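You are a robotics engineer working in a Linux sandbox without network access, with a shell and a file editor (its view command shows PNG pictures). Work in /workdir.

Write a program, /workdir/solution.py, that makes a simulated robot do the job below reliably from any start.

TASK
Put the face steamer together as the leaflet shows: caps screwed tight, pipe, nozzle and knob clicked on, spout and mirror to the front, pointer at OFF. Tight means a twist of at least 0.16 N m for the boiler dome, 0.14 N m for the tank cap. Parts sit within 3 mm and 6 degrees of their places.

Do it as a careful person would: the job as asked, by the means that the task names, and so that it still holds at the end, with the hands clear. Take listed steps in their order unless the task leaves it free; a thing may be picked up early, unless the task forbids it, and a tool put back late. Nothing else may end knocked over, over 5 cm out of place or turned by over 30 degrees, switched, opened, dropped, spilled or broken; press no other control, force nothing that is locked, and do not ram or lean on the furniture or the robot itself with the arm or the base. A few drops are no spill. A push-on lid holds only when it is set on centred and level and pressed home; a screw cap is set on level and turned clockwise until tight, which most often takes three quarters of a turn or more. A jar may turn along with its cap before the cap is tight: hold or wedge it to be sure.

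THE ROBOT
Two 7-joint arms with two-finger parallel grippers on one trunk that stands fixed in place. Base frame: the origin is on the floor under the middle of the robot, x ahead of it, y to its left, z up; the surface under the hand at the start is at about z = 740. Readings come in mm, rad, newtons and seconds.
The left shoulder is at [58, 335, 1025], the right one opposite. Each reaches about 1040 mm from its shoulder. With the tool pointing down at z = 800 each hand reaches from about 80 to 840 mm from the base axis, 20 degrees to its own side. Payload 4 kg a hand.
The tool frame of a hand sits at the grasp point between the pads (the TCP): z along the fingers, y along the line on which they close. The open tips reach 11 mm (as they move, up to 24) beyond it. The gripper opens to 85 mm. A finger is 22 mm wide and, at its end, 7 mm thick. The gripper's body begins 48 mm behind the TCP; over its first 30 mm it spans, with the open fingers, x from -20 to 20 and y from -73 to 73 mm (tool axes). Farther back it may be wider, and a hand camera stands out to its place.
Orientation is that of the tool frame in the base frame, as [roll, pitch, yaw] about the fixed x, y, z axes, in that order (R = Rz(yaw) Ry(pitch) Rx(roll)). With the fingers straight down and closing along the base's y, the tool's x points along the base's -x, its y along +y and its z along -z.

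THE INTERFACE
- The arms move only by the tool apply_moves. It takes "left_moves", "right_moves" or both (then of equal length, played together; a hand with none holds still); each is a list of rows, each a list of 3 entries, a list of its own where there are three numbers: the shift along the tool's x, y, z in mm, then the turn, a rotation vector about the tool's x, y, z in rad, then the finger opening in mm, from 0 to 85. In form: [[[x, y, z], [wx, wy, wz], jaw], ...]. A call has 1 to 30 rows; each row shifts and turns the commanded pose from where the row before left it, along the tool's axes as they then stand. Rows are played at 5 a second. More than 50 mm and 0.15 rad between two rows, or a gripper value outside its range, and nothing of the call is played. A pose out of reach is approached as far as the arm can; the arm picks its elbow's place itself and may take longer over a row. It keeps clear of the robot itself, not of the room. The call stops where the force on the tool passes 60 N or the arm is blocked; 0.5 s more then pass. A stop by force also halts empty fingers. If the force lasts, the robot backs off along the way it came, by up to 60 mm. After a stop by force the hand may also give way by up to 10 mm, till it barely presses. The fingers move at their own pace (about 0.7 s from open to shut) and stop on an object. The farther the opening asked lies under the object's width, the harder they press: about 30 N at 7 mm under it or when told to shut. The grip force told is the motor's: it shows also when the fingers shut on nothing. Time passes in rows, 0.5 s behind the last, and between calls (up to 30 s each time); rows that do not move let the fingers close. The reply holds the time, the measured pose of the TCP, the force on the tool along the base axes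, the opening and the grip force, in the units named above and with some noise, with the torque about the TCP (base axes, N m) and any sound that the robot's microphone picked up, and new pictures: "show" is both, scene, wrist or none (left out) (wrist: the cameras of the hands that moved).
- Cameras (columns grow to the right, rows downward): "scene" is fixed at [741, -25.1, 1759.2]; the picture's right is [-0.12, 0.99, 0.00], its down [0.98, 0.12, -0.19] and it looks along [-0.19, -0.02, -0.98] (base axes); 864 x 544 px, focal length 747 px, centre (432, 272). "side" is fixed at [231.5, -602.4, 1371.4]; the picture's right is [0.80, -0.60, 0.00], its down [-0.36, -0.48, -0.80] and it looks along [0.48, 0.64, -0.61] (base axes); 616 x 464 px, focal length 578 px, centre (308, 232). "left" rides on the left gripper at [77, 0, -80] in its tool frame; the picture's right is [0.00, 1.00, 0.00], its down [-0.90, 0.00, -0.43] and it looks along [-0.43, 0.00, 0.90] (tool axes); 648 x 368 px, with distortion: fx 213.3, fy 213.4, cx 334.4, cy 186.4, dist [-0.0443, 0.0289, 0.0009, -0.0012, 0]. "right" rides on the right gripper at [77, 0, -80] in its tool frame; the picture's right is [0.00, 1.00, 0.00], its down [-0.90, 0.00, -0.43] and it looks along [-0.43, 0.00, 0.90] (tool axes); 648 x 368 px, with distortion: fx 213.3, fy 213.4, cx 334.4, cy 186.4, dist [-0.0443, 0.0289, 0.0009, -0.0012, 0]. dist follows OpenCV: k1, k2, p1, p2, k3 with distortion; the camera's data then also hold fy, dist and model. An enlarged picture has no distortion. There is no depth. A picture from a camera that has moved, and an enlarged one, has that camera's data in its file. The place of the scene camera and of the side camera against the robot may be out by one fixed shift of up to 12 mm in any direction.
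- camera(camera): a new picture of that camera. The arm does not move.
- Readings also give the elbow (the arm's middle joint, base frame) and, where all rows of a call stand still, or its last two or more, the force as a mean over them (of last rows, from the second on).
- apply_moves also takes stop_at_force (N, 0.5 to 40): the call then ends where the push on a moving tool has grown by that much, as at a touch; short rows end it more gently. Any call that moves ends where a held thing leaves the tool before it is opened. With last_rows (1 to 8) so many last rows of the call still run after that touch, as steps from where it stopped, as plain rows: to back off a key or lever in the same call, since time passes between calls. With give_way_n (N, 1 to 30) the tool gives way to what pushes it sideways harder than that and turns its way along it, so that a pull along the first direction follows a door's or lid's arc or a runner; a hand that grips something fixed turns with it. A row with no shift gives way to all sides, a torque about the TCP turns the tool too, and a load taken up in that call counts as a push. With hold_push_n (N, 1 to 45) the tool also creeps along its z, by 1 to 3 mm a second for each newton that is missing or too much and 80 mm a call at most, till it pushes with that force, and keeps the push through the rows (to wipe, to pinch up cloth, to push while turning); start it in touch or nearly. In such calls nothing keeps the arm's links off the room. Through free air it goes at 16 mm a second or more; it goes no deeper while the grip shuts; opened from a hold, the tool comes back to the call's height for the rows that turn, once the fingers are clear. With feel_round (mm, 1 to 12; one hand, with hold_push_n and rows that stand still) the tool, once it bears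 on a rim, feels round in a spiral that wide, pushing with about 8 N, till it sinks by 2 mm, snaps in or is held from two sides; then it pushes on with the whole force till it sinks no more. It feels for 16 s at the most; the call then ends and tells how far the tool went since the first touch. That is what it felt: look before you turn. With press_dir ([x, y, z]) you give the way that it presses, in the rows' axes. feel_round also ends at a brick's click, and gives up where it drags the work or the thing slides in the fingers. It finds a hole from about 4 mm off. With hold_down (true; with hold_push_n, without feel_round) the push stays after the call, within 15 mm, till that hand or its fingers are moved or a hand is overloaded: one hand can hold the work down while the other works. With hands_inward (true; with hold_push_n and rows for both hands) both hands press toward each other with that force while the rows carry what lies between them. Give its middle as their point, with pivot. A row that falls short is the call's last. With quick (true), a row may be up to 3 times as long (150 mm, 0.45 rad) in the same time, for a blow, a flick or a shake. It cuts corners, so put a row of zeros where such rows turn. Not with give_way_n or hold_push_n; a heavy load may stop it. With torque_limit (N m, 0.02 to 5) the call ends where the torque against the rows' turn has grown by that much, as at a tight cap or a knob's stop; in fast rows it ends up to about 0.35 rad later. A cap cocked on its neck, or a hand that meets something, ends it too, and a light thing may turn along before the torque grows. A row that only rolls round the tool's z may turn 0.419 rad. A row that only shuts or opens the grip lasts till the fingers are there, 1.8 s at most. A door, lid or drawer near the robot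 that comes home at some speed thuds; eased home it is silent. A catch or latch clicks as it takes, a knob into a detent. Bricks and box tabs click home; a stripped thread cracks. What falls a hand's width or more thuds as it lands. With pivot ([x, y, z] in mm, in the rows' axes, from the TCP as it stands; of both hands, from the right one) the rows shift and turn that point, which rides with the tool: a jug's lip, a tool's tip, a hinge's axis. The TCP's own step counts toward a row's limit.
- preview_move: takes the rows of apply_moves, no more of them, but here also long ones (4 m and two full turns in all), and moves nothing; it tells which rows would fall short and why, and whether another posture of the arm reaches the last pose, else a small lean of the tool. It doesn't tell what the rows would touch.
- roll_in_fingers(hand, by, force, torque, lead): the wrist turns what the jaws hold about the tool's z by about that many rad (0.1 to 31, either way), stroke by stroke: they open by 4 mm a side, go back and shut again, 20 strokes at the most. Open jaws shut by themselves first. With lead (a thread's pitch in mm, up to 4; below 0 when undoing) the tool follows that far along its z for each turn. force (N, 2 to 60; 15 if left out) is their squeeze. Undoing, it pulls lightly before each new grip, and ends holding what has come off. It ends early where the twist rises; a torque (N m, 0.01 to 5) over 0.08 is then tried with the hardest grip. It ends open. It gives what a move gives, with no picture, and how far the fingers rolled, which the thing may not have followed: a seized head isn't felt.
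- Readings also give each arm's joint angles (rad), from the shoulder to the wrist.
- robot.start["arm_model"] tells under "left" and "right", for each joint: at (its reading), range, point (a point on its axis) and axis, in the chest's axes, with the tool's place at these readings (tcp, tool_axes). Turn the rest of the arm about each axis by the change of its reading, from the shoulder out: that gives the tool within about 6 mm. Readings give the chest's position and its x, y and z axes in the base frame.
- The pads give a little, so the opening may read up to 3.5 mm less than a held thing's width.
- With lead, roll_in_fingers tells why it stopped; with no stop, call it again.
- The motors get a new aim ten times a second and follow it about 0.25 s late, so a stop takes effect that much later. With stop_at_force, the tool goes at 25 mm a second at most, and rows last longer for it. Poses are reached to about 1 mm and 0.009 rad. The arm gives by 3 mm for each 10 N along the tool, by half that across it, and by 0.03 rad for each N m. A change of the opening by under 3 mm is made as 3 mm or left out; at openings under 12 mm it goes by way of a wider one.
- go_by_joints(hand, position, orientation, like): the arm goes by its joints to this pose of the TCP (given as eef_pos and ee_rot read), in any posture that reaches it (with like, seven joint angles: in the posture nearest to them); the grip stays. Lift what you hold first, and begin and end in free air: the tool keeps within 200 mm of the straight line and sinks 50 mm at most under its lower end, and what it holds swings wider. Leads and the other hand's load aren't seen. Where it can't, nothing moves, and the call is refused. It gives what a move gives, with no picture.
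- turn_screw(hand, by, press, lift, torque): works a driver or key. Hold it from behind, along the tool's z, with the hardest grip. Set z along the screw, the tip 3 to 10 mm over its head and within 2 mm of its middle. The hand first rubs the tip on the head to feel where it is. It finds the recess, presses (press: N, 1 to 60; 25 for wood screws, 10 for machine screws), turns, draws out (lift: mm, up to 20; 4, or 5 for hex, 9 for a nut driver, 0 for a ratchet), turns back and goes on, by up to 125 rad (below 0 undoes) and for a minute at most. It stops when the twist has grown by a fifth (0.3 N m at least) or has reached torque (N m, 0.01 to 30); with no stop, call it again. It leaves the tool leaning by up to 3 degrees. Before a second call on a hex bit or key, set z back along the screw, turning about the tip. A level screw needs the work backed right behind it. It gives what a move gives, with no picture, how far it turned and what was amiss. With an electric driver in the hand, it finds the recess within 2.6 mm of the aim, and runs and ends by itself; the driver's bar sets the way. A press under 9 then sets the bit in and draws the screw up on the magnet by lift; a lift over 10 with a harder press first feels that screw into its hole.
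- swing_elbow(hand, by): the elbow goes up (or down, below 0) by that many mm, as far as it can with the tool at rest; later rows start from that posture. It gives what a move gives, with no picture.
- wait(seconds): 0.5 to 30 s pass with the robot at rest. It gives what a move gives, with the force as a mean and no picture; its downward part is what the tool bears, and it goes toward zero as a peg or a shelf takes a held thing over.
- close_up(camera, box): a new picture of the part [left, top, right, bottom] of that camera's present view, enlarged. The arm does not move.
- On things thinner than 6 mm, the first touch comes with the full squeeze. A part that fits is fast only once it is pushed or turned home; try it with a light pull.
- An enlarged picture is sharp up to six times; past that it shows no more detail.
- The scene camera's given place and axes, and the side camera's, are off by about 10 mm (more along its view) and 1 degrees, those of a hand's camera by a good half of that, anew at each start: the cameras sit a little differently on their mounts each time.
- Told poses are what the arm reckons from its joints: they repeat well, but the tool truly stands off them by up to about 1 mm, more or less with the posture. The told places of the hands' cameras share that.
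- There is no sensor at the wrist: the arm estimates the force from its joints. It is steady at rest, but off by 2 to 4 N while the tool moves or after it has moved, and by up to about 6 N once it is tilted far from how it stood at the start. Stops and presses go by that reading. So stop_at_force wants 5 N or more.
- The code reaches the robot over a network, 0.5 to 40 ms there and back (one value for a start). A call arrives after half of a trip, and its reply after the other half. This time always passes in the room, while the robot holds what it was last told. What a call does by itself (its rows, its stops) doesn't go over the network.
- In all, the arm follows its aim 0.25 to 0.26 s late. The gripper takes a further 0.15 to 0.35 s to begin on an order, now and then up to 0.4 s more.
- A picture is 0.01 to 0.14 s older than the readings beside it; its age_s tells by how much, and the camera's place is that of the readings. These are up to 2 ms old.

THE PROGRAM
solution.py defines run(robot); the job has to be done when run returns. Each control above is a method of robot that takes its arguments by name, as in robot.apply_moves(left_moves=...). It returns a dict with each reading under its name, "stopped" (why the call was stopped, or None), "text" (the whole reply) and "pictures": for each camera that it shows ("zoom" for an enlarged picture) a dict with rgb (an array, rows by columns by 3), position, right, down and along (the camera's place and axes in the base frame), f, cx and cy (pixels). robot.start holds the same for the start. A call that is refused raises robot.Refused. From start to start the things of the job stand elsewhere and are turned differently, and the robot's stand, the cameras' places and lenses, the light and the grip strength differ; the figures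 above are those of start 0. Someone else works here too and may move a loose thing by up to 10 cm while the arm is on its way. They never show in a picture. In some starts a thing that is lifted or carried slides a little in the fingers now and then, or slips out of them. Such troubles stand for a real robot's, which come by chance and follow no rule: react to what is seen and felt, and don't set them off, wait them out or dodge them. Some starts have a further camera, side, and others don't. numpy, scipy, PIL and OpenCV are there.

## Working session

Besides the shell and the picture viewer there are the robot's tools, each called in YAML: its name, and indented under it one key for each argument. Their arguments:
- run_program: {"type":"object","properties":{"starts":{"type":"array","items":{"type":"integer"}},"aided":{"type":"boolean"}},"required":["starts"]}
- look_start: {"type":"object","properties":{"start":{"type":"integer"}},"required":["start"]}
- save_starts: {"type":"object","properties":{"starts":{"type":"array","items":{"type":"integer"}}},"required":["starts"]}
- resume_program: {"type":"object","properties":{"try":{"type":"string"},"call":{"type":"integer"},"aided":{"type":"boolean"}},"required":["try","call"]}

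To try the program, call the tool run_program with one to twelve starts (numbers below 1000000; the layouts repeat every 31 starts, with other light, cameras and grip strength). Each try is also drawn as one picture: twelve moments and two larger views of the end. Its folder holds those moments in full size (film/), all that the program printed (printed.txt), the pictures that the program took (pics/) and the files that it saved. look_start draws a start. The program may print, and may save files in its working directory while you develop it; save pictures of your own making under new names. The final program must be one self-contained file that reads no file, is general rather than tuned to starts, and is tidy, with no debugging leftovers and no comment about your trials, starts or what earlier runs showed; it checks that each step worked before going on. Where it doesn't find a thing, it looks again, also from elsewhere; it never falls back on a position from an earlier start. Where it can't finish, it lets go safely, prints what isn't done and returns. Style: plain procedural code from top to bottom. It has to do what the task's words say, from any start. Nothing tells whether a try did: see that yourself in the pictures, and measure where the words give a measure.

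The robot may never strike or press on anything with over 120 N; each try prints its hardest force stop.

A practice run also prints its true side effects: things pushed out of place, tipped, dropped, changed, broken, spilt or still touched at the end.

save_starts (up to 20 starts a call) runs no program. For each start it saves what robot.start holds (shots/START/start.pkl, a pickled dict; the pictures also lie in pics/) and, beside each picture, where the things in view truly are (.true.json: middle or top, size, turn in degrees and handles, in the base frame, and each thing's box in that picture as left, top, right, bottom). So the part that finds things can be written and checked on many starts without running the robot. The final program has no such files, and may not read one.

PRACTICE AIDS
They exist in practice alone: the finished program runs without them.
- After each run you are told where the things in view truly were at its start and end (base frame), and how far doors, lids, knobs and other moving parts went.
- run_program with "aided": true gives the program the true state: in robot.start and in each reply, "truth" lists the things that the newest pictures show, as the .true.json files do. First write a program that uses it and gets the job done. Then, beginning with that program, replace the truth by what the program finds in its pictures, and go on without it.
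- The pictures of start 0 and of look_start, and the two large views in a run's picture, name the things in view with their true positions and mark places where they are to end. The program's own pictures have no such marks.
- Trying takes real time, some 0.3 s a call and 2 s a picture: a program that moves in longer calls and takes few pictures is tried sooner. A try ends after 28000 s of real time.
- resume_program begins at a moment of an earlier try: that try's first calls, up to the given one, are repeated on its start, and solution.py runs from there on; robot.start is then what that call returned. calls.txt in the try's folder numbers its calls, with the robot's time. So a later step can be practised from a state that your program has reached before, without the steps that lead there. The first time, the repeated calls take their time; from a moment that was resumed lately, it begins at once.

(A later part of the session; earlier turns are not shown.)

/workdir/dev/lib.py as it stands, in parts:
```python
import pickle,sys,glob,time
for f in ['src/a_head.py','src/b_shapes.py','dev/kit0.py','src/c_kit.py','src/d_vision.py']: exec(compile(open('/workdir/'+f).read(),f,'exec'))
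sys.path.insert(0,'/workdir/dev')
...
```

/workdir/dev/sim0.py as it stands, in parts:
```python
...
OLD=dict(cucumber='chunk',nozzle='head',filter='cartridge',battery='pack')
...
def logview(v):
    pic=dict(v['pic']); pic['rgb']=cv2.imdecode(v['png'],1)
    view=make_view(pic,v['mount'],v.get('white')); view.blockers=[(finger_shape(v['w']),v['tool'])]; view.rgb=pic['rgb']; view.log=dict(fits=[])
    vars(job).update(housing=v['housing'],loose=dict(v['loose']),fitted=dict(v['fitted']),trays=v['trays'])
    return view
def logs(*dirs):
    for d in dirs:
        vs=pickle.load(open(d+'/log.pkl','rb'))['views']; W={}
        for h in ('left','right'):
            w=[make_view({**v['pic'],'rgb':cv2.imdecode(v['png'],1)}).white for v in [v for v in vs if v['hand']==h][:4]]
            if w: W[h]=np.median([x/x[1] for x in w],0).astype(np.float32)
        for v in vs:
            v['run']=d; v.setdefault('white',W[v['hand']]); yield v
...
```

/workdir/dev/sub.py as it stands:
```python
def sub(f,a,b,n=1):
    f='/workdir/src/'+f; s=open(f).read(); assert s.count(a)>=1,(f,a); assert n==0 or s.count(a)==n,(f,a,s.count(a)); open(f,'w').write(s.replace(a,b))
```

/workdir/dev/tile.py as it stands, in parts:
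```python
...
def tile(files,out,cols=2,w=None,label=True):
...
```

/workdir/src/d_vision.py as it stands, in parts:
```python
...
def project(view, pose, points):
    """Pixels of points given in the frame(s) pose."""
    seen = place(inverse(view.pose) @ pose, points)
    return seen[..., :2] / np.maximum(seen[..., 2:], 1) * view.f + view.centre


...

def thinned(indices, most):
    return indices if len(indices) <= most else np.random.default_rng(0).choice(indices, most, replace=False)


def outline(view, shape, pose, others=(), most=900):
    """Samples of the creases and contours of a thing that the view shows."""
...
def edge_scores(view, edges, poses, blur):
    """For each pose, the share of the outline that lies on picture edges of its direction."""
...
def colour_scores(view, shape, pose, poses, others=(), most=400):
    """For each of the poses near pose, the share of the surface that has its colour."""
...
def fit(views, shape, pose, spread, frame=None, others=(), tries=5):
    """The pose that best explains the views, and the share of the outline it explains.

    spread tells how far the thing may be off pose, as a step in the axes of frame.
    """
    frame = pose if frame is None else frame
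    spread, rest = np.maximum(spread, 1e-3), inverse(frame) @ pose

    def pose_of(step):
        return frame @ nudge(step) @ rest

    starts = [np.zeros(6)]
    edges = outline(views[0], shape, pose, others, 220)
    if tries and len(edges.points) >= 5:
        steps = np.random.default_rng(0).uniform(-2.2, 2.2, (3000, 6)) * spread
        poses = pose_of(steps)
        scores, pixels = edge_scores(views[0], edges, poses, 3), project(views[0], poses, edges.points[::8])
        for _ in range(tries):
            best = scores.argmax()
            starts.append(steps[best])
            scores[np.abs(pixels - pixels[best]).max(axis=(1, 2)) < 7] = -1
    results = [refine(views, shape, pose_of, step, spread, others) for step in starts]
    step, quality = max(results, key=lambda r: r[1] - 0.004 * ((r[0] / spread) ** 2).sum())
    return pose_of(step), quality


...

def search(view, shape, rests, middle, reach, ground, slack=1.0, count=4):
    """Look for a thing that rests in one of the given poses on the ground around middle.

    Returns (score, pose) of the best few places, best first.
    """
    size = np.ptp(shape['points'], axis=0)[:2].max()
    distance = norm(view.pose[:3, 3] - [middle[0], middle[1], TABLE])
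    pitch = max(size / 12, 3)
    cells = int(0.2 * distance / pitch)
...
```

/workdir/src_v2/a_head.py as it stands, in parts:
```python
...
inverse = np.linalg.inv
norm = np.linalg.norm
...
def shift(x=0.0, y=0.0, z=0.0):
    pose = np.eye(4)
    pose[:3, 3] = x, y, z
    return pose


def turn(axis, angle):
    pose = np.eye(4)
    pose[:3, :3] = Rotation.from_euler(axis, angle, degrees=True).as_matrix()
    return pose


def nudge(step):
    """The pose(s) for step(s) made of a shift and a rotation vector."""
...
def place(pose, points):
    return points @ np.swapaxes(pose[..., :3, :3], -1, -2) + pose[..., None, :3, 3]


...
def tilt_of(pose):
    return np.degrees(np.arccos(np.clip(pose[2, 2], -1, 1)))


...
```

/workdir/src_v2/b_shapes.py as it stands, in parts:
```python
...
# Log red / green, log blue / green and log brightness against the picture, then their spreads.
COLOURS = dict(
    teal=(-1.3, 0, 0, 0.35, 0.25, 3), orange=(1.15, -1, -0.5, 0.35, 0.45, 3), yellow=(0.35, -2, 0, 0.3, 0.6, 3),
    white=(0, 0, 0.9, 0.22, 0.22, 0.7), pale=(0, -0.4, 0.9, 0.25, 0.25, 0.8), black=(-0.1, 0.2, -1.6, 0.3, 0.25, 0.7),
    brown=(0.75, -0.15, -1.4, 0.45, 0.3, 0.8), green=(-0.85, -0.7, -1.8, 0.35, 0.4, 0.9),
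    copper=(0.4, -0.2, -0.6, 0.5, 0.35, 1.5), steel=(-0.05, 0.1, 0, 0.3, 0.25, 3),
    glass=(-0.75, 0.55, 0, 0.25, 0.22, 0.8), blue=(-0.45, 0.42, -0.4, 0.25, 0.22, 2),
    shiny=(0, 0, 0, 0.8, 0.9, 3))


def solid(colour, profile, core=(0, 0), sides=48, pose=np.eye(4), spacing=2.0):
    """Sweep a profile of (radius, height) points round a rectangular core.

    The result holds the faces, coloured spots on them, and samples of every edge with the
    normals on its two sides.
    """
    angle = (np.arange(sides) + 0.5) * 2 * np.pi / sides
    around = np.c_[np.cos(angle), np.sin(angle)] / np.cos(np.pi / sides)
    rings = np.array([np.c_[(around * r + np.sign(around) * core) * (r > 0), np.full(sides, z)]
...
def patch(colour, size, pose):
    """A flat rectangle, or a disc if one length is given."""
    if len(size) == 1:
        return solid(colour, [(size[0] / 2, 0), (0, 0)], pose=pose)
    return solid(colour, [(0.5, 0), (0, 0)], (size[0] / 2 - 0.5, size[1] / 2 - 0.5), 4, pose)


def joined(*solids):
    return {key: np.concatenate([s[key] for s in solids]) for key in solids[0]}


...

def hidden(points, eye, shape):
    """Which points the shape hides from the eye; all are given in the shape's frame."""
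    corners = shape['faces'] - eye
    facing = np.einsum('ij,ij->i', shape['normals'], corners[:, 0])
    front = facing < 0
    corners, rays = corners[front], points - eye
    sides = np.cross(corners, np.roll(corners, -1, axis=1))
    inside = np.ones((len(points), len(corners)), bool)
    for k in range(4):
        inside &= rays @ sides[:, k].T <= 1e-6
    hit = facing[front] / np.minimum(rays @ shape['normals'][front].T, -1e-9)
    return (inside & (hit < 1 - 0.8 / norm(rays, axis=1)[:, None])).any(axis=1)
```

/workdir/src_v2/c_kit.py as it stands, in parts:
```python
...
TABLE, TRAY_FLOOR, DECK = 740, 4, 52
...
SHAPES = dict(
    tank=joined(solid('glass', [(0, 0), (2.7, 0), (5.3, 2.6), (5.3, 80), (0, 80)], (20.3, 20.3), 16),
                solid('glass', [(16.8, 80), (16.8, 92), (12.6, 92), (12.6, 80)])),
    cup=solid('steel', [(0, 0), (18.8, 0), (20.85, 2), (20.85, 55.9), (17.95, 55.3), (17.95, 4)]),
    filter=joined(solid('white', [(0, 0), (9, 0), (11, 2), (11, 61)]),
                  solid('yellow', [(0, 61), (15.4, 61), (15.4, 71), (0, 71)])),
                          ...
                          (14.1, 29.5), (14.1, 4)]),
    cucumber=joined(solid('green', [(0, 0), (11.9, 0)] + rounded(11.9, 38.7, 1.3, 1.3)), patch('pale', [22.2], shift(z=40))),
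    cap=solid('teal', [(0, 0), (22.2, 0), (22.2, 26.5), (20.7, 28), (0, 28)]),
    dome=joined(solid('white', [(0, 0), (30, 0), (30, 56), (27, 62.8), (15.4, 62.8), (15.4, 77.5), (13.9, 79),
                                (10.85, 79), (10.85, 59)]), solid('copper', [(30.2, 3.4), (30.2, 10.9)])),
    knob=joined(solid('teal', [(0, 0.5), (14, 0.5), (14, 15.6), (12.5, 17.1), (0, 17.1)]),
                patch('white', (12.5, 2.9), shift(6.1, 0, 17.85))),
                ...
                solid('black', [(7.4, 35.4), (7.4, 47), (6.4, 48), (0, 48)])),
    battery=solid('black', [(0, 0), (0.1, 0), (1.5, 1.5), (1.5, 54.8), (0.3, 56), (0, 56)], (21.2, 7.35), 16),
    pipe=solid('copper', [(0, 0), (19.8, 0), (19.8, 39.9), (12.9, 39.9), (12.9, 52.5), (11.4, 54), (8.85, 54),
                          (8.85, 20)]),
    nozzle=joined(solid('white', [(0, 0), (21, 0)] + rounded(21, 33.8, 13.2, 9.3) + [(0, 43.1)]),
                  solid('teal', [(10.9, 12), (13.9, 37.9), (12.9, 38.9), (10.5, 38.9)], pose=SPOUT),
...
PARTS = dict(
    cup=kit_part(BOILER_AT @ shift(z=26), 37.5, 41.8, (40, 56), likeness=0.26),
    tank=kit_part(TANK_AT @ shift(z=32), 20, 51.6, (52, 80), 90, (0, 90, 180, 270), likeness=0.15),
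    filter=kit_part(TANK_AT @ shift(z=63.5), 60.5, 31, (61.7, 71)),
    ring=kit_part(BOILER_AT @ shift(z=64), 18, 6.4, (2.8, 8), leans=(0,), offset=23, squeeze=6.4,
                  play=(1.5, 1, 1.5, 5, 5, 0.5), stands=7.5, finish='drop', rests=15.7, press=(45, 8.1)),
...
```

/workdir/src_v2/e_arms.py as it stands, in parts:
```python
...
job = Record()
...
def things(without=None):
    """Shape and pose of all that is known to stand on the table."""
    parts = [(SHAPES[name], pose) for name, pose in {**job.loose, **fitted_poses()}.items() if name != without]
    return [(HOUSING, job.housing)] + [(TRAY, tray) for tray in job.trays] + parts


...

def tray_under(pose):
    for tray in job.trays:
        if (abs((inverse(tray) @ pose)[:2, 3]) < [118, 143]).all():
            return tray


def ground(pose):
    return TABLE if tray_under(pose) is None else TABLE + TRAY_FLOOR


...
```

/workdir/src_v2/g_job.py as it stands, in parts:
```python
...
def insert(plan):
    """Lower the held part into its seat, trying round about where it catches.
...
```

View /workdir/dev/t1.png

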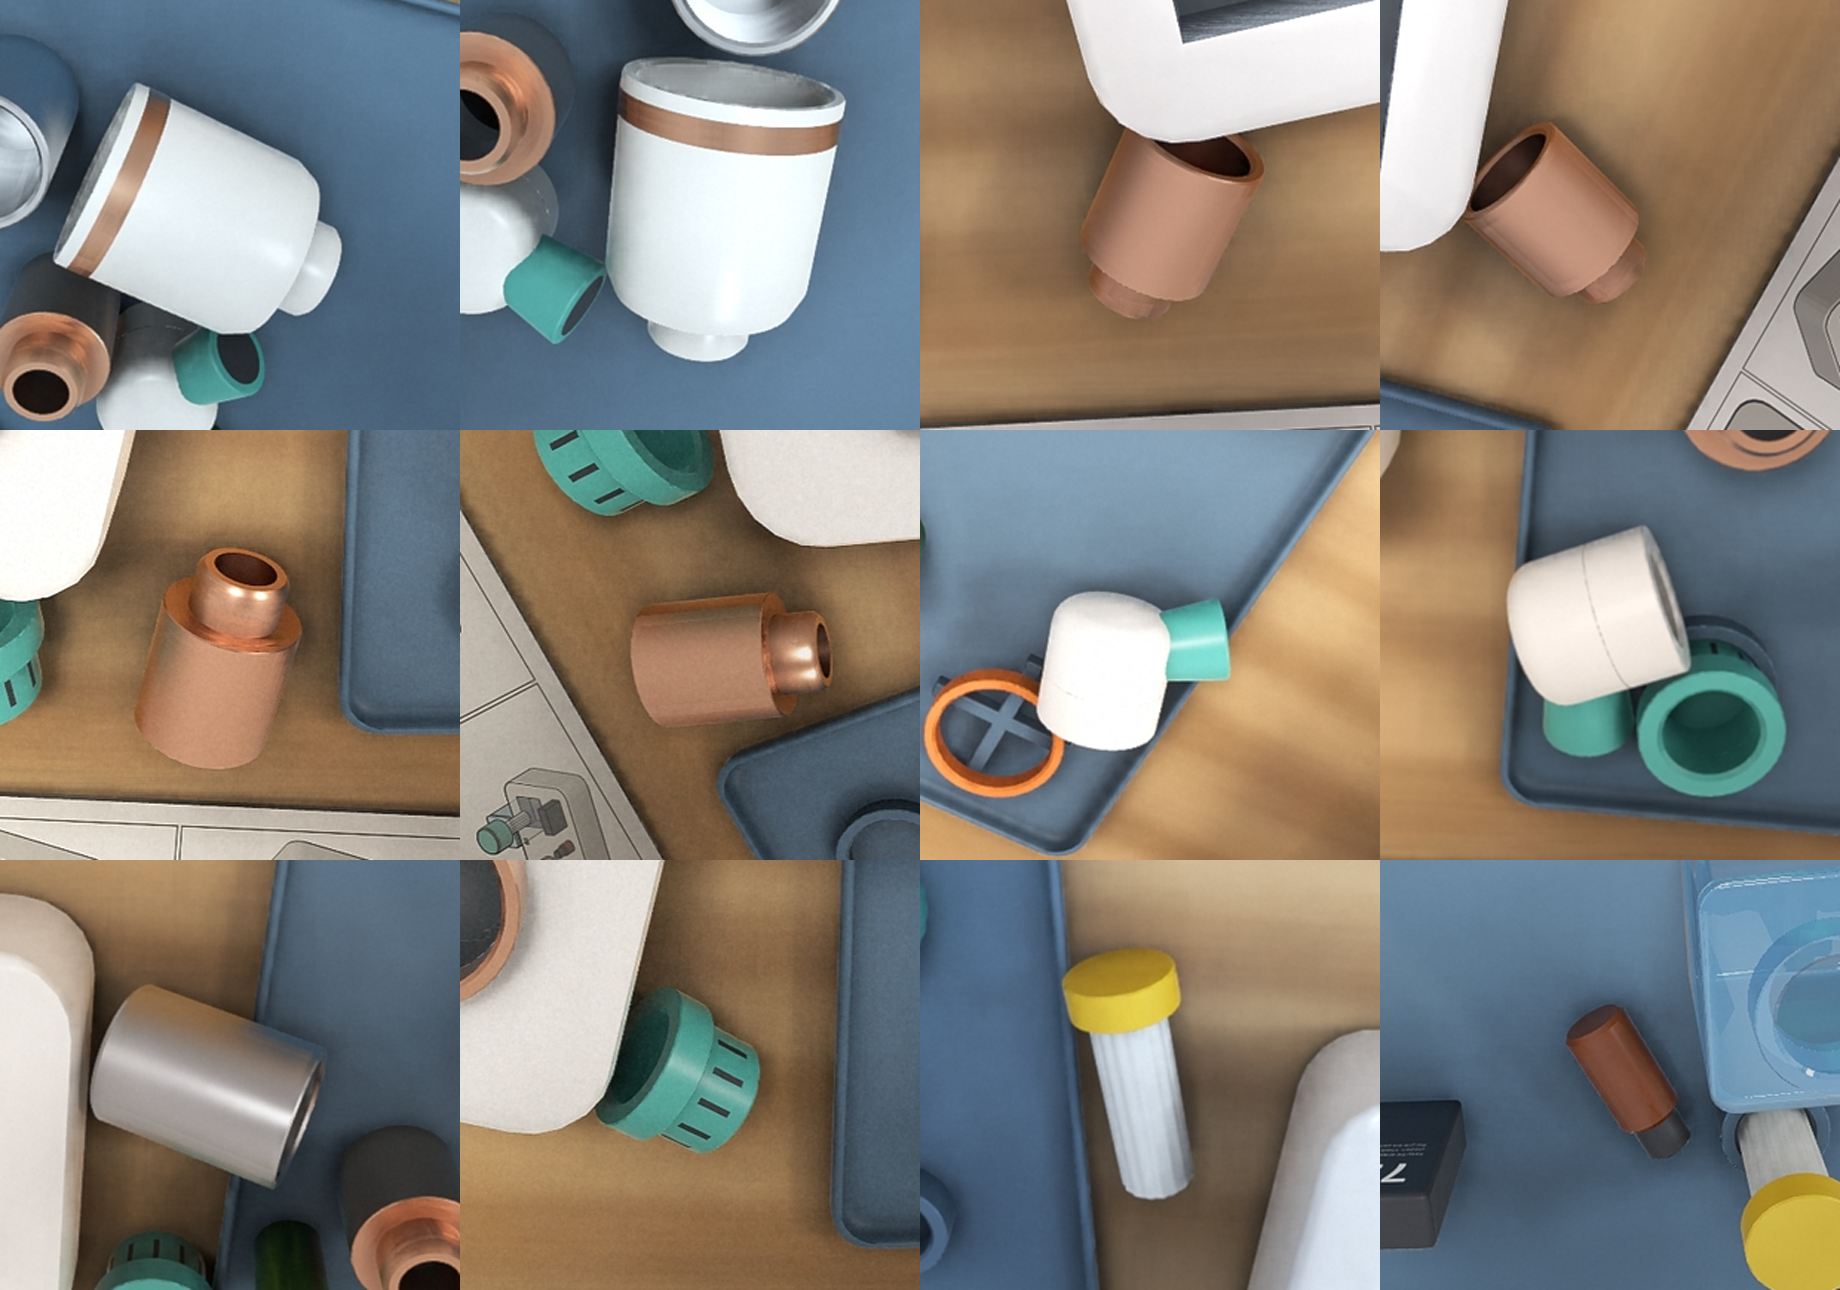

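```bash
cd /workdir && export OMP_NUM_THREADS=1 OPENBLAS_NUM_THREADS=1 && python3 - <<'E'
exec(open('dev/sub.py').read())
s=open('src/b_shapes.py').read()
a=s.index('COLOURS = dict('); b=s.index('def solid(')
s=s[:a]+'''COLOURS = dict(
    teal=(-1.25, -0.05, 0, 0.3, 0.18, 3), orange=(1.12, -0.85, -0.8, 0.33, 0.42, 3),
    yellow=(0.32, -1.9, 0, 0.25, 0.6, 3), white=(0, 0, 0.7, 0.17, 0.15, 1),
    pale=(-0.04, -0.4, 0.9, 0.2, 0.25, 0.9), black=(-0.12, 0.18, -1.8, 0.25, 0.2, 0.9),
    brown=(0.72, -0.13, -1.7, 0.35, 0.25, 0.9), green=(-0.68, -0.68, -2, 0.35, 0.42, 1.1),
    copper=(0.45, -0.22, -0.8, 0.5, 0.33, 1.5), steel=(-0.03, 0.08, 0, 0.25, 0.2, 3),
    glass=(-0.65, 0.47, -0.1, 0.2, 0.16, 0.8), blue=(-0.48, 0.4, -0.5, 0.22, 0.2, 2),
    shiny=(0, 0, 0, 0.8, 0.9, 3))


'''+s[b:]
open('src/b_shapes.py','w').write(s)
sub('c_kit.py',"patch('pale', [22.2], shift(z=40))),","patch('pale', [22.2], shift(z=40)),\n                    patch('pale', [22.2], turn('x', 180))),")
sub('c_kit.py',"solid('green', [(0, 0), (11.9, 0)]","solid('green', [(11.1, 0), (11.9, 0)]")
sub('c_kit.py',"cap=solid('teal', [(0, 0), (22.2, 0),","cap=solid('teal', [(0, 24), (17.6, 24), (17.6, 0), (22.2, 0),")
sub('c_kit.py',"solid('white', [(0, 0), (30, 0),","solid('white', [(26.4, 50), (26.4, 0), (30, 0),")
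sub('c_kit.py',"solid('teal', [(0, 0.5), (14, 0.5),","solid('teal', [(4.4, 10), (4.4, 0.5), (14, 0.5),")
sub('c_kit.py',"pipe=solid('copper', [(0, 0), (19.8, 0),","pipe=solid('copper', [(16, 30), (16, 0), (19.8, 0),")
sub('c_kit.py',"solid('white', [(0, 0), (21, 0)]","solid('white', [(13.5, 15), (13.5, 0), (21, 0)]")
sub('c_kit.py',"battery=solid('black', [(0, 0), (0.1, 0), (1.5, 1.5), (1.5, 54.8), (0.3, 56), (0, 56)], (21.2, 7.35), 16),",
"""battery=joined(solid('black', [(0, 0), (0.1, 0), (1.5, 1.5), (1.5, 54.8), (0.3, 56), (0, 56)], (21.2, 7.35), 16),
                   *[patch('steel', (33, 10), turn('z', side) @ shift(0, -8.9, 42) @ turn('x', 90)) for side in (0, 180)]),""")
s=open('src/d_vision.py').read()
a=s.index('def search(')
s=s[:a]+'''def search(view, shape, rests, middle, reach, ground, slack, count=4):
    """Look for a thing that rests in one of the given attitudes on the ground around middle.

    slack tells by how much its height, tilt and yaw may differ from those of the attitudes.
    Returns (score, pose) of the best few fits, best first.
    """
    size = np.ptp(shape['points'], axis=0)[:2].max()
    distance = norm(view.pose[:3, 3] - [*middle, TABLE])
    pitch = max(size / 12, 3)
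    cells = int(0.2 * distance / pitch)
    tiles = int(np.ceil(reach / pitch / (2 * cells + 1) - 0.5))
    blur = int(np.clip(0.6 * pitch * view.f / distance, 2, 12))
    offsets = np.mgrid[-cells:cells + 1, -cells:cells + 1].reshape(2, -1).T * pitch
    whole, trials = unobstructed(view), []
    for corner in np.mgrid[-tiles:tiles + 1, -tiles:tiles + 1].reshape(2, -1).T * (2 * cells + 1) * pitch:
        spots = middle + (corner + offsets)[norm(corner + offsets, axis=1) <= reach]
        spots = np.c_[spots, ground(spots)]
        spots = spots[(abs(project(view, np.eye(4), spots) - view.size / 2) < view.size / 2 + 20).all(axis=1)]
        for rest in rests if len(spots) else ():
            pose, poses = shift(*spots.mean(axis=0)) @ rest, nudge(np.c_[spots, 0 * spots]) @ rest
            colours = colour_scores(whole, shape, pose, poses, most=60)
            likely = np.argsort(-colours)[:400]
            scores = colours[likely] * edge_scores(view, outline(whole, shape, pose, most=110), poses[likely], blur)
            trials += [(scores[k], spots[likely[k]], poses[likely[k]]) for k in np.argsort(-scores)[:20]]
    found = []
    while trials and len(found) < count:
        _, spot, pose = max(trials, key=lambda trial: trial[0])
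        trials = [trial for trial in trials
                  if norm(trial[1] - spot) > size / 2 or (trial[2] * pose)[:3, :3].sum() < 2.5]
        spread = [0.7 * pitch, 0.7 * pitch, slack[0], slack[1], slack[1], slack[2]]
        pose, quality = fit([view], shape, pose, spread, shift(*middle_of(shape, pose)), tries=2)
        found.append((quality * colour_scores(view, shape, pose, pose), pose))
    return sorted(found, key=lambda entry: -entry[0])
'''
s=s.replace('''def thinned(''','''def unobstructed(view):
    """The view as if it had no border and nothing stood in front."""
    return Record(**{**vars(view), 'margin': np.inf, 'blockers': []})


def thinned(''')
open('src/d_vision.py','w').write(s)
sub('b_shapes.py','def hidden(','''def middle_of(shape, pose=np.eye(4)):
    """The point halfway up the thing's axis."""
    return pose[:3, 3] + pose[:3, 2] * shape['points'][:, 2].max() / 2


def hidden(''')
sub('e_arms.py','''def tray_under(pose):
    for tray in job.trays:
        if (abs((inverse(tray) @ pose)[:2, 3]) < [118, 143]).all():
            return tray


def ground(pose):
    return TABLE if tray_under(pose) is None else TABLE + TRAY_FLOOR
''','''def table_top(spots):
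    return np.full(len(spots), float(TABLE))


def ground(spots):
    """The height of the table, of a tray's floor or of the housing's deck at each of the spots."""
    heights = table_top(spots)
    for pose, half, top in [(tray, (118, 143), TRAY_FLOOR) for tray in job.trays] + [(job.housing, (105, 75), DECK)]:
        heights[(abs((spots[:, :2] - pose[:2, 3]) @ pose[:2, :2]) < half).all(axis=1)] = TABLE + top
    return heights
''')
E
cat > dev/t_fall.py <<'E'
exec(open('/workdir/dev/sim0.py').read())
sys.path.insert(0,'/workdir/dev')
from tile import tile
def attitudes(name, tilts):
    shape, rests = SHAPES[name], []
    symmetry = PARTS[name].symmetry if name != 'knob' else 0
    for tilt in tilts:
        headings = max(1, round(18 * np.sin(np.radians(tilt))))
        for heading, roll in product(range(headings), range(0, symmetry or 1, 20 if headings == 1 else 45 if tilt < 50 else 90)):
            pose = turn('z', 360 * heading / headings) @ turn('x', tilt) @ turn('z', roll) @ shift(*-middle_of(shape))
            rests.append(shift(z=-place(pose, shape['points'])[:, 2].min()) @ pose)
    return rests
def cases():
    for d in sorted(glob.glob('runs/015_*')):
        vs=list(logs(d))
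        for i,v in enumerate(vs):
            if 'about' in v and 'about' not in vs[i-1]:
                sv=[x for x in vs[:i] if 'about' not in x][-2:]
                sv=[x for x in sv if x['call']>v['call']-6][0]
                yield v['about'],d,sv,vs[i:i+2],v['truth'][OLD.get(v['about'],v['about'])]
def centre(name,pose):
    p=SHAPES[name]['points']; return place(pose,((p.min(0)+p.max(0))/2)[None])[0]
if __name__=='__main__':
  for name,d,sv,close,t in sorted(cases(),key=lambda c:c[:2]):
    if sys.argv[1:] and name not in sys.argv[1:]: continue
    view=logview(sv); t0=time.time()
    o=view.pose[:3,3]; r=view.pose[:3,2]; mid=(o+r*(TABLE-o[2])/r[2])[:2]
    f=search(view,SHAPES[name],attitudes(name,(0,90)),mid,185,ground,(4,7,7),8)
    print('%-9s'%name,d[-2:],'tilt',t['tilt'],'off %.0f'%norm(mid-t['centre'][:2]),' '.join('%.2f%s'%(s,'*' if norm(centre(name,p)[:2]-t['centre'][:2])<22 else ' ') for s,p in f),'%.1fs'%(time.time()-t0),flush=True)
E
time python3 dev/t_fall.py
```

```text
basket    37 tilt 41 off 156 0.15* 0.08* 0.06  0.05  0.04  0.02* 0.02  0.02  1.1s
basket    38 tilt 79 off 81 0.19* 0.11  0.09* 0.08* 0.07* 0.07* 0.06* 0.03* 1.2s
battery   31 tilt 90 off 48 0.19* 0.18* 0.17* 0.15  0.15  0.13  0.07  0.00  3.4s
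battery   35 tilt 90 off 17 0.25* 0.22* 0.15* 0.15* 0.08  0.00  0.00  0.00  3.3s
battery   36 tilt 90 off 128 0.41* 0.37* 0.36* 0.28* 0.26* 0.25* 0.22* 0.00  3.4s
battery   38 tilt 58 off 40 0.14  0.12  0.11  0.09  0.09* 0.08* 0.08* 0.07* 3.4s
cap       33 tilt 7 off 22 0.45* 0.34* 0.23  0.23* 0.21  0.21  0.19  0.16  1.2s
cap       36 tilt 0 off 29 0.57* 0.35* 0.27  0.26* 0.23* 0.21* 0.14* 0.07  1.1s
cucumber  31 tilt 45 off 46 0.09* 0.08* 0.07* 0.06* 0.03* 0.03* 0.03  0.02* 1.9s
cucumber  33 tilt 0 off 79 0.31* 0.11  0.10* 0.10* 0.10  0.09* 0.06  0.04  1.9s
cucumber  35 tilt 0 off 54 0.28* 0.25* 0.10* 0.05* 0.05* 0.05* 0.04  0.04  1.9s
cucumber  39 tilt 0 off 82 0.30* 0.15* 0.11* 0.07* 0.06  0.04* 0.04  0.03* 1.8s
cup       33 tilt 70 off 70 0.40  0.32* 0.32  0.28  0.27  0.27  0.16  0.13  1.0s
cup       35 tilt 14 off 33 0.21  0.20  0.19  0.18  0.17  0.16* 0.13  0.12  1.0s
cup       38 tilt 70 off 51 0.31* 0.26  0.23  0.22  0.20* 0.19  0.11  0.09  1.2s
dome      36 tilt 90 off 103 0.55* 0.16  0.15  0.13* 0.11* 0.10  0.10  0.10  1.2s
filter    31 tilt 24 off 46 0.18  0.15* 0.14  0.12* 0.09  0.08  0.08  0.07  2.1s
filter    33 tilt 86 off 70 0.44* 0.20  0.17* 0.15  0.14  0.14  0.13  0.03  2.1s
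filter    39 tilt 86 off 52 0.57* 0.19* 0.14  0.13  0.11  0.09  0.09  0.09  2.0s
knob      36 tilt 0 off 78 0.14  0.14  0.13  0.12  0.11  0.10  0.08  0.08  1.6s
knob      37 tilt 0 off 86 0.20* 0.19* 0.15  0.15  0.12  0.12  0.11  0.10  1.6s
mirror    31 tilt 95 off 105 0.24* 0.19* 0.18  0.12  0.10  0.10  0.10  0.07  4.3s
mirror    33 tilt 86 off 58 0.45  0.39* 0.29  0.28  0.24* 0.15  0.12  0.11  4.1s
mirror    35 tilt 79 off 81 0.27* 0.22* 0.22  0.13  0.12* 0.12  0.12  0.09  5.1s
mirror    36 tilt 95 off 103 0.29* 0.26  0.24  0.22  0.21  0.20  0.19  0.18  6.2s
mirror    37 tilt 85 off 317 0.20  0.18  0.17  0.16  0.15  0.15  0.10  0.06  6.0s
mirror    38 tilt 98 off 97 0.33* 0.28  0.25  0.25  0.23  0.13  0.12* 0.11  5.9s
mirror    39 tilt 84 off 318 0.14  0.10  0.09  0.08  0.06  0.06  0.06  0.05  5.9s
nozzle    33 tilt 93 off 193 0.15  0.14  0.11  0.10  0.10  0.09  0.09  0.08  4.7s
nozzle    37 tilt 93 off 132 0.36* 0.20* 0.20* 0.16  0.15  0.13* 0.10  0.09* 4.8s
pipe      35 tilt 90 off 227 0.16  0.13  0.12  0.12  0.11  0.11  0.10  0.09  1.3s
pipe      38 tilt 90 off 153 0.18  0.16  0.13  0.13  0.12  0.12  0.11  0.10  1.3s
pipe      39 tilt 90 off 141 0.15  0.12  0.11  0.11  0.11* 0.09  0.09  0.09  1.3s
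ring      37 tilt 60 off 68 0.26* 0.25* 0.05  0.04  0.03* 0.02  0.02  0.02  1.4s
ring      38 tilt 57 off 79 0.15* 0.11  0.11  0.07  0.06  0.05  0.05* 0.05  1.3s
tank      31 tilt 90 off 115 0.28* 0.26  0.17  0.15  0.14  0.14  0.13  0.11  1.6s
tank      33 tilt 90 off 50 0.27* 0.25* 0.18  0.17  0.15  0.14  0.13  0.13  1.6s
tank      35 tilt 12 off 62 0.24  0.19  0.16  0.15  0.14  0.14  0.13* 0.13  1.7s
tank      37 tilt 85 off 43 0.39* 0.39* 0.28  0.25  0.16* 0.15  0.14  0.06  1.7s
tank      39 tilt 90 off 84 0.47* 0.40* 0.21  0.19  0.18  0.16  0.15  0.14  1.7s
vial      31 tilt 90 off 71 0.11* 0.07* 0.07* 0.05* 0.05* 0.05* 0.04* 0.03  2.4s
vial      33 tilt 13 off 48 0.09* 0.06* 0.06* 0.05  0.04* 0.03  0.03  0.00  2.2s
vial      36 tilt 90 off 85 0.14* 0.10* 0.06* 0.06* 0.05* 0.04* 0.04* 0.02* 2.2s
real	1m52.856s
user	1m52.655s
sys	0m1.104s
```

```bash
cd /workdir && export OMP_NUM_THREADS=1 OPENBLAS_NUM_THREADS=1 && python3 - <<'E'
exec(open('dev/sub.py').read())
sub('d_vision.py','''    edges = outline(views[0], shape, pose, others, 220)
    if tries and len(edges.points) >= 5:
        steps = np.random.default_rng(0).uniform(-2.2, 2.2, (3000, 6)) * spread
        poses = pose_of(steps)
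        scores, pixels = edge_scores(views[0], edges, poses, 3), project(views[0], poses, edges.points[::8])
''','''    if tries:
        steps = np.random.default_rng(0).uniform(-2.2, 2.2, (3000, 6)) * spread
        poses, marks = pose_of(steps), shape['points'][thinned(np.arange(len(shape['points'])), 12)]
        scores = sum(edge_scores(view, outline(view, shape, pose, others, 220 // len(views)), poses, 3) for view in views)
        pixels = np.hstack([project(view, poses, marks) for view in views])
''')
sub('d_vision.py',"scores[np.abs(pixels - pixels[best]).max(axis=(1, 2)) < 7] = -1","scores[np.abs(pixels - pixels[best]).max(axis=(1, 2)) < 7] = -np.inf")
E
cat > dev/t_insp.py <<'E'
__name__='x'
exec(open('/workdir/dev/t_fall.py').read())
def shrink(v,k):
    v=dict(v); pic=dict(v['pic']); im=cv2.imdecode(v['png'],1)
    im=cv2.resize(im,None,fx=k,fy=k,interpolation=cv2.INTER_AREA); v['png']=cv2.imencode('.png',im)[1]
    pic.update(f=pic['f']*k,cx=pic['cx']*k,cy=pic['cy']*k); v['pic']=pic; return v
def likeness(views,name,pose,others):
    shape=SHAPES[name]; sc=[];w=[]
    for view in views:
        p,q=fit([view],shape,pose,[.6,.6,.6,.5,.5,.5],shift(*middle_of(shape,pose)),others,tries=0)
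        sc.append(q*colour_scores(view,shape,p,p,others)); w.append(outline(view,shape,p,others,300).weights.sum()+1)
    return np.average(sc,weights=w)
def pin_down(views,name,middle):
    shape,others=SHAPES[name],things(name)
    rests=attitudes(name,(0,20,40,60,75,90,180))
    guesses=[p for view in views for s,p in search(view,shape,rests,middle,30,ground,(4,6,6),4)]
    def settle(pose):
        for spread in ([2.5,2.5,4,4,4,4],[1,1,1.5,2,2,2]):
            pose,q=fit(views,shape,pose,spread,shift(*middle_of(shape,pose)),others,tries=3)
        return likeness(views,name,pose,others),pose
    res=sorted(map(settle,guesses),key=lambda e:-e[0])
    m=shift(*middle_of(shape))
    flips=[settle(res[0][1]@m@turn(ax,180)@inverse(m)) for ax in 'xyz']
    return res,flips
ims=[]
for name,d,sv,close,t in sorted(cases(),key=lambda c:c[:2]):
    if sys.argv[1:] and name not in sys.argv[1:]: continue
    views=[logview(v) for v in close]; t0=time.time()
    res,flips=pin_down(views,name,np.array(t['centre'][:2])+[6,-5])
    s,p=max(res+flips,key=lambda e:e[0])
    print('%-9s'%name,d[-2:],'tilt %3d/%3.0f'%(t['tilt'],tilt_of(p)),(centre(name,p)-t['centre']).round(1),'score %.2f |'%s,' '.join('%.2f'%s for s,_ in res),'|',' '.join('%.2f'%s for s,_ in flips),'%.1fs'%(time.time()-t0),'px/mm %.1f'%(views[0].f/230),flush=True)
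    view=views[1]; im=cv2.cvtColor(view.rgb,cv2.COLOR_RGB2BGR); e=outline(view,SHAPES[name],p,things(name))
    for q in project(view,p,e.points): cv2.circle(im,(int(q[0]+.5),int(q[1]+.5)),1,(0,0,255),-1)
    im=im[:,138:510].copy(); cv2.putText(im,'%s %s %.2f'%(name,d[-2:],s),(5,25),0,.8,(255,0,255),2); ims.append(im)
tile(ims,'dev/t1.png',8,240)
E
time python3 dev/t_insp.py
```

```text
basket    37 tilt  41/ 41 [-0.4 -0.1 -0.5] score 0.58 | 0.56 0.56 0.13 0.13 0.13 0.12 0.12 0.11 | 0.16 0.16 0.58 3.8s px/mm 2.6
basket    38 tilt  79/ 79 [-0.  -0.5 -0.6] score 0.42 | 0.41 0.41 0.12 0.11 0.11 0.10 0.09 0.08 | 0.08 0.11 0.42 3.8s px/mm 2.9
battery   31 tilt  90/ 91 [ 1.4  0.4 -0.9] score 0.23 | 0.20 0.17 0.15 0.11 0.11 0.10 0.09 0.06 | 0.22 0.22 0.23 5.0s px/mm 2.9
battery   35 tilt  90/ 60 [ 2.2 -2.6  3.3] score 0.18 | 0.18 0.17 0.15 0.15 0.12 0.12 0.11 0.09 | 0.13 0.13 0.17 5.0s px/mm 2.6
battery   36 tilt  90/ 89 [ 0.6 -0.3 -0.8] score 0.27 | 0.27 0.26 0.19 0.16 0.13 0.12 0.11 0.10 | 0.27 0.26 0.27 4.2s px/mm 2.7
battery   38 tilt  58/ 58 [-0.  -1.1 -0.8] score 0.26 | 0.25 0.25 0.13 0.10 0.09 0.09 0.08 0.05 | 0.25 0.24 0.26 4.4s px/mm 2.8
cap       33 tilt   7/  7 [ 0.8 -0.6 -0.5] score 0.61 | 0.61 0.61 0.61 0.60 0.60 0.60 0.44 0.21 | 0.42 0.41 0.61 3.0s px/mm 2.3
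cap       36 tilt   0/  0 [ 1.  -0.2  0. ] score 0.60 | 0.60 0.60 0.59 0.59 0.58 0.57 0.28 0.25 | 0.41 0.40 0.59 3.9s px/mm 2.4
cucumber  31 tilt  45/ 46 [ 0.2 -0.7 -0.2] score 0.20 | 0.20 0.20 0.09 0.08 0.08 0.08 0.07 0.06 | 0.18 0.19 0.20 3.4s px/mm 2.7
cucumber  33 tilt   0/  5 [ 0.5 -0.9 -2.1] score 0.22 | 0.22 0.21 0.20 0.20 0.20 0.20 0.20 0.19 | 0.19 0.20 0.21 3.2s px/mm 2.7
cucumber  35 tilt   0/  2 [ 0.9  0.3 -0.9] score 0.17 | 0.17 0.17 0.16 0.15 0.15 0.14 0.11 0.07 | 0.17 0.14 0.15 3.4s px/mm 2.8
cucumber  39 tilt   0/178 [-0.6  1.2 -1.1] score 0.25 | 0.24 0.24 0.24 0.23 0.23 0.22 0.21 0.16 | 0.24 0.25 0.24 3.9s px/mm 2.6
cup       33 tilt  70/ 72 [ 0.4 -1.3 -0.3] score 0.45 | 0.45 0.45 0.42 0.37 0.14 0.11 0.10 0.06 | 0.41 0.42 0.43 2.9s px/mm 2.8
cup       35 tilt  14/166 [0.6 0.3 2.4] score 0.55 | 0.55 0.52 0.52 0.31 0.29 0.20 0.16 0.14 | 0.52 0.53 0.55 3.7s px/mm 2.6
cup       38 tilt  70/ 71 [ 0.1 -0.7  0.3] score 0.45 | 0.45 0.44 0.36 0.21 0.13 0.13 0.07 0.06 | 0.41 0.41 0.43 3.6s px/mm 2.7
dome      36 tilt  90/ 90 [ 0.   0.3 -0.4] score 0.49 | 0.49 0.48 0.14 0.12 0.06 0.06 0.06 0.05 | 0.11 0.12 0.49 4.6s px/mm 2.3
filter    31 tilt  24/ 24 [ 0.8  1.1 -0.5] score 0.64 | 0.62 0.62 0.35 0.31 0.30 0.28 0.20 0.10 | 0.05 0.06 0.64 3.5s px/mm 2.6
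filter    33 tilt  86/ 86 [ 0.4 -0.3  0. ] score 0.52 | 0.52 0.51 0.18 0.15 0.13 0.07 0.04 0.02 | 0.11 0.11 0.52 4.3s px/mm 3.0
filter    39 tilt  86/ 84 [0.6 0.7 0.2] score 0.64 | 0.64 0.64 0.20 0.13 0.12 0.11 0.11 0.06 | 0.14 0.21 0.64 4.3s px/mm 2.9
knob      36 tilt   0/  1 [ 1.1  0.2 -0.3] score 0.50 | 0.50 0.50 0.37 0.31 0.17 0.16 0.16 0.15 | 0.39 0.37 0.29 3.1s px/mm 3.0
knob      37 tilt   0/  1 [0.7 0.3 0. ] score 0.62 | 0.62 0.47 0.47 0.21 0.19 0.18 0.16 0.16 | 0.49 0.49 0.34 2.6s px/mm 2.4
mirror    31 tilt  95/ 94 [ 1.2  0.7 -2.4] score 0.55 | 0.55 0.36 0.27 0.23 0.19 0.17 0.14 0.11 | 0.06 0.01 0.20 5.8s px/mm 2.9
mirror    33 tilt  86/ 86 [ 0.3  0.1 -0.8] score 0.65 | 0.65 0.65 0.32 0.24 0.21 0.10 0.09 0.09 | 0.04 0.01 0.22 6.5s px/mm 3.0
mirror    35 tilt  79/ 79 [-0.1 -0.3 -0.3] score 0.49 | 0.44 0.35 0.34 0.29 0.12 0.07 0.04 0.02 | 0.02 0.04 0.49 5.3s px/mm 2.6
mirror    36 tilt  95/ 94 [ 1.2 -0.  -0.7] score 0.59 | 0.59 0.58 0.46 0.46 0.25 0.14 0.09 0.07 | 0.02 0.06 0.16 7.4s px/mm 3.1
mirror    37 tilt  85/ 85 [-0.1 -0.6 -0.2] score 0.48 | 0.48 0.48 0.46 0.44 0.11 0.10 0.08 0.04 | 0.11 0.11 0.46 5.8s px/mm 2.2
mirror    38 tilt  98/ 98 [-0.5 -1.3 -0.1] score 0.57 | 0.57 0.57 0.42 0.41 0.09 0.09 0.07 0.05 | 0.06 0.06 0.13 5.8s px/mm 2.7
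mirror    39 tilt  84/ 66 [  4.1  -8.2 -14. ] score 0.34 | 0.34 0.33 0.17 0.12 0.12 0.12 0.09 0.06 | 0.13 0.12 0.22 5.4s px/mm 2.9
nozzle    33 tilt  93/ 93 [ 0.2 -0.4 -0.3] score 0.73 | 0.73 0.73 0.32 0.26 0.20 0.15 0.14 0.09 | 0.03 0.08 0.10 5.0s px/mm 2.4
nozzle    37 tilt  93/ 92 [ 0.3 -0.3 -1. ] score 0.60 | 0.60 0.59 0.29 0.15 0.14 0.14 0.13 0.10 | 0.03 0.20 0.08 5.2s px/mm 2.9
pipe      35 tilt  90/ 90 [ 0.7  0.  -1.6] score 0.30 | 0.30 0.30 0.30 0.11 0.11 0.10 0.09 0.08 | 0.11 0.11 0.30 3.5s px/mm 2.9
pipe      38 tilt  90/ 90 [-0.1 -0.7 -0.2] score 0.24 | 0.24 0.24 0.10 0.10 0.08 0.08 0.08 0.06 | 0.09 0.09 0.23 3.3s px/mm 2.9
pipe      39 tilt  90/ 90 [-1.1  0.9 -0.4] score 0.30 | 0.30 0.29 0.12 0.08 0.07 0.06 0.05 0.04 | 0.15 0.13 0.30 3.6s px/mm 2.6
ring      37 tilt  60/ 60 [ 0.1  0.1 -0.4] score 0.34 | 0.34 0.34 0.13 0.11 0.09 0.07 0.07 0.03 | 0.28 0.25 0.33 4.1s px/mm 2.7
ring      38 tilt  57/ 57 [-0.3 -0.7  0.6] score 0.30 | 0.29 0.11 0.10 0.09 0.03 0.03 0.02 0.02 | 0.25 0.23 0.30 4.1s px/mm 2.6
tank      31 tilt  90/ 90 [ 1.6  1.  -0.9] score 0.41 | 0.41 0.41 0.18 0.18 0.12 0.08 0.08 0.08 | 0.17 0.17 0.41 4.1s px/mm 2.4
tank      33 tilt  90/ 91 [ 0.7  0.4 -0.6] score 0.30 | 0.30 0.28 0.21 0.15 0.12 0.12 0.10 0.08 | 0.20 0.20 0.29 3.5s px/mm 2.8
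tank      35 tilt  12/168 [-1.5 -0.8 -9.1] score 0.46 | 0.46 0.46 0.16 0.13 0.12 0.09 0.09 0.06 | 0.40 0.40 0.45 4.4s px/mm 2.2
tank      37 tilt  85/ 85 [0.5 0.1 0.3] score 0.33 | 0.32 0.18 0.15 0.14 0.12 0.12 0.10 0.09 | 0.19 0.18 0.33 4.3s px/mm 2.4
tank      39 tilt  90/ 90 [ 0.   1.  -0.5] score 0.44 | 0.44 0.32 0.26 0.19 0.17 0.12 0.09 0.09 | 0.25 0.24 0.44 4.2s px/mm 2.6
vial      31 tilt  90/ 91 [0.  0.8 0.9] score 0.24 | 0.22 0.09 0.08 0.06 0.05 0.03 0.03 0.02 | 0.04 0.04 0.24 3.5s px/mm 2.8
vial      33 tilt  13/ 12 [-0.4 -0.4 -0.6] score 0.26 | 0.26 0.26 0.25 0.24 0.23 0.20 0.12 0.04 | 0.06 0.05 0.25 3.1s px/mm 2.6
vial      36 tilt  90/ 92 [ 1.4 -0.5 -0.1] score 0.23 | 0.23 0.17 0.11 0.07 0.07 0.05 0.03 0.02 | 0.04 0.04 0.21 3.2s px/mm 2.7
real	3m7.232s
user	3m7.601s
sys	0m1.720s
```

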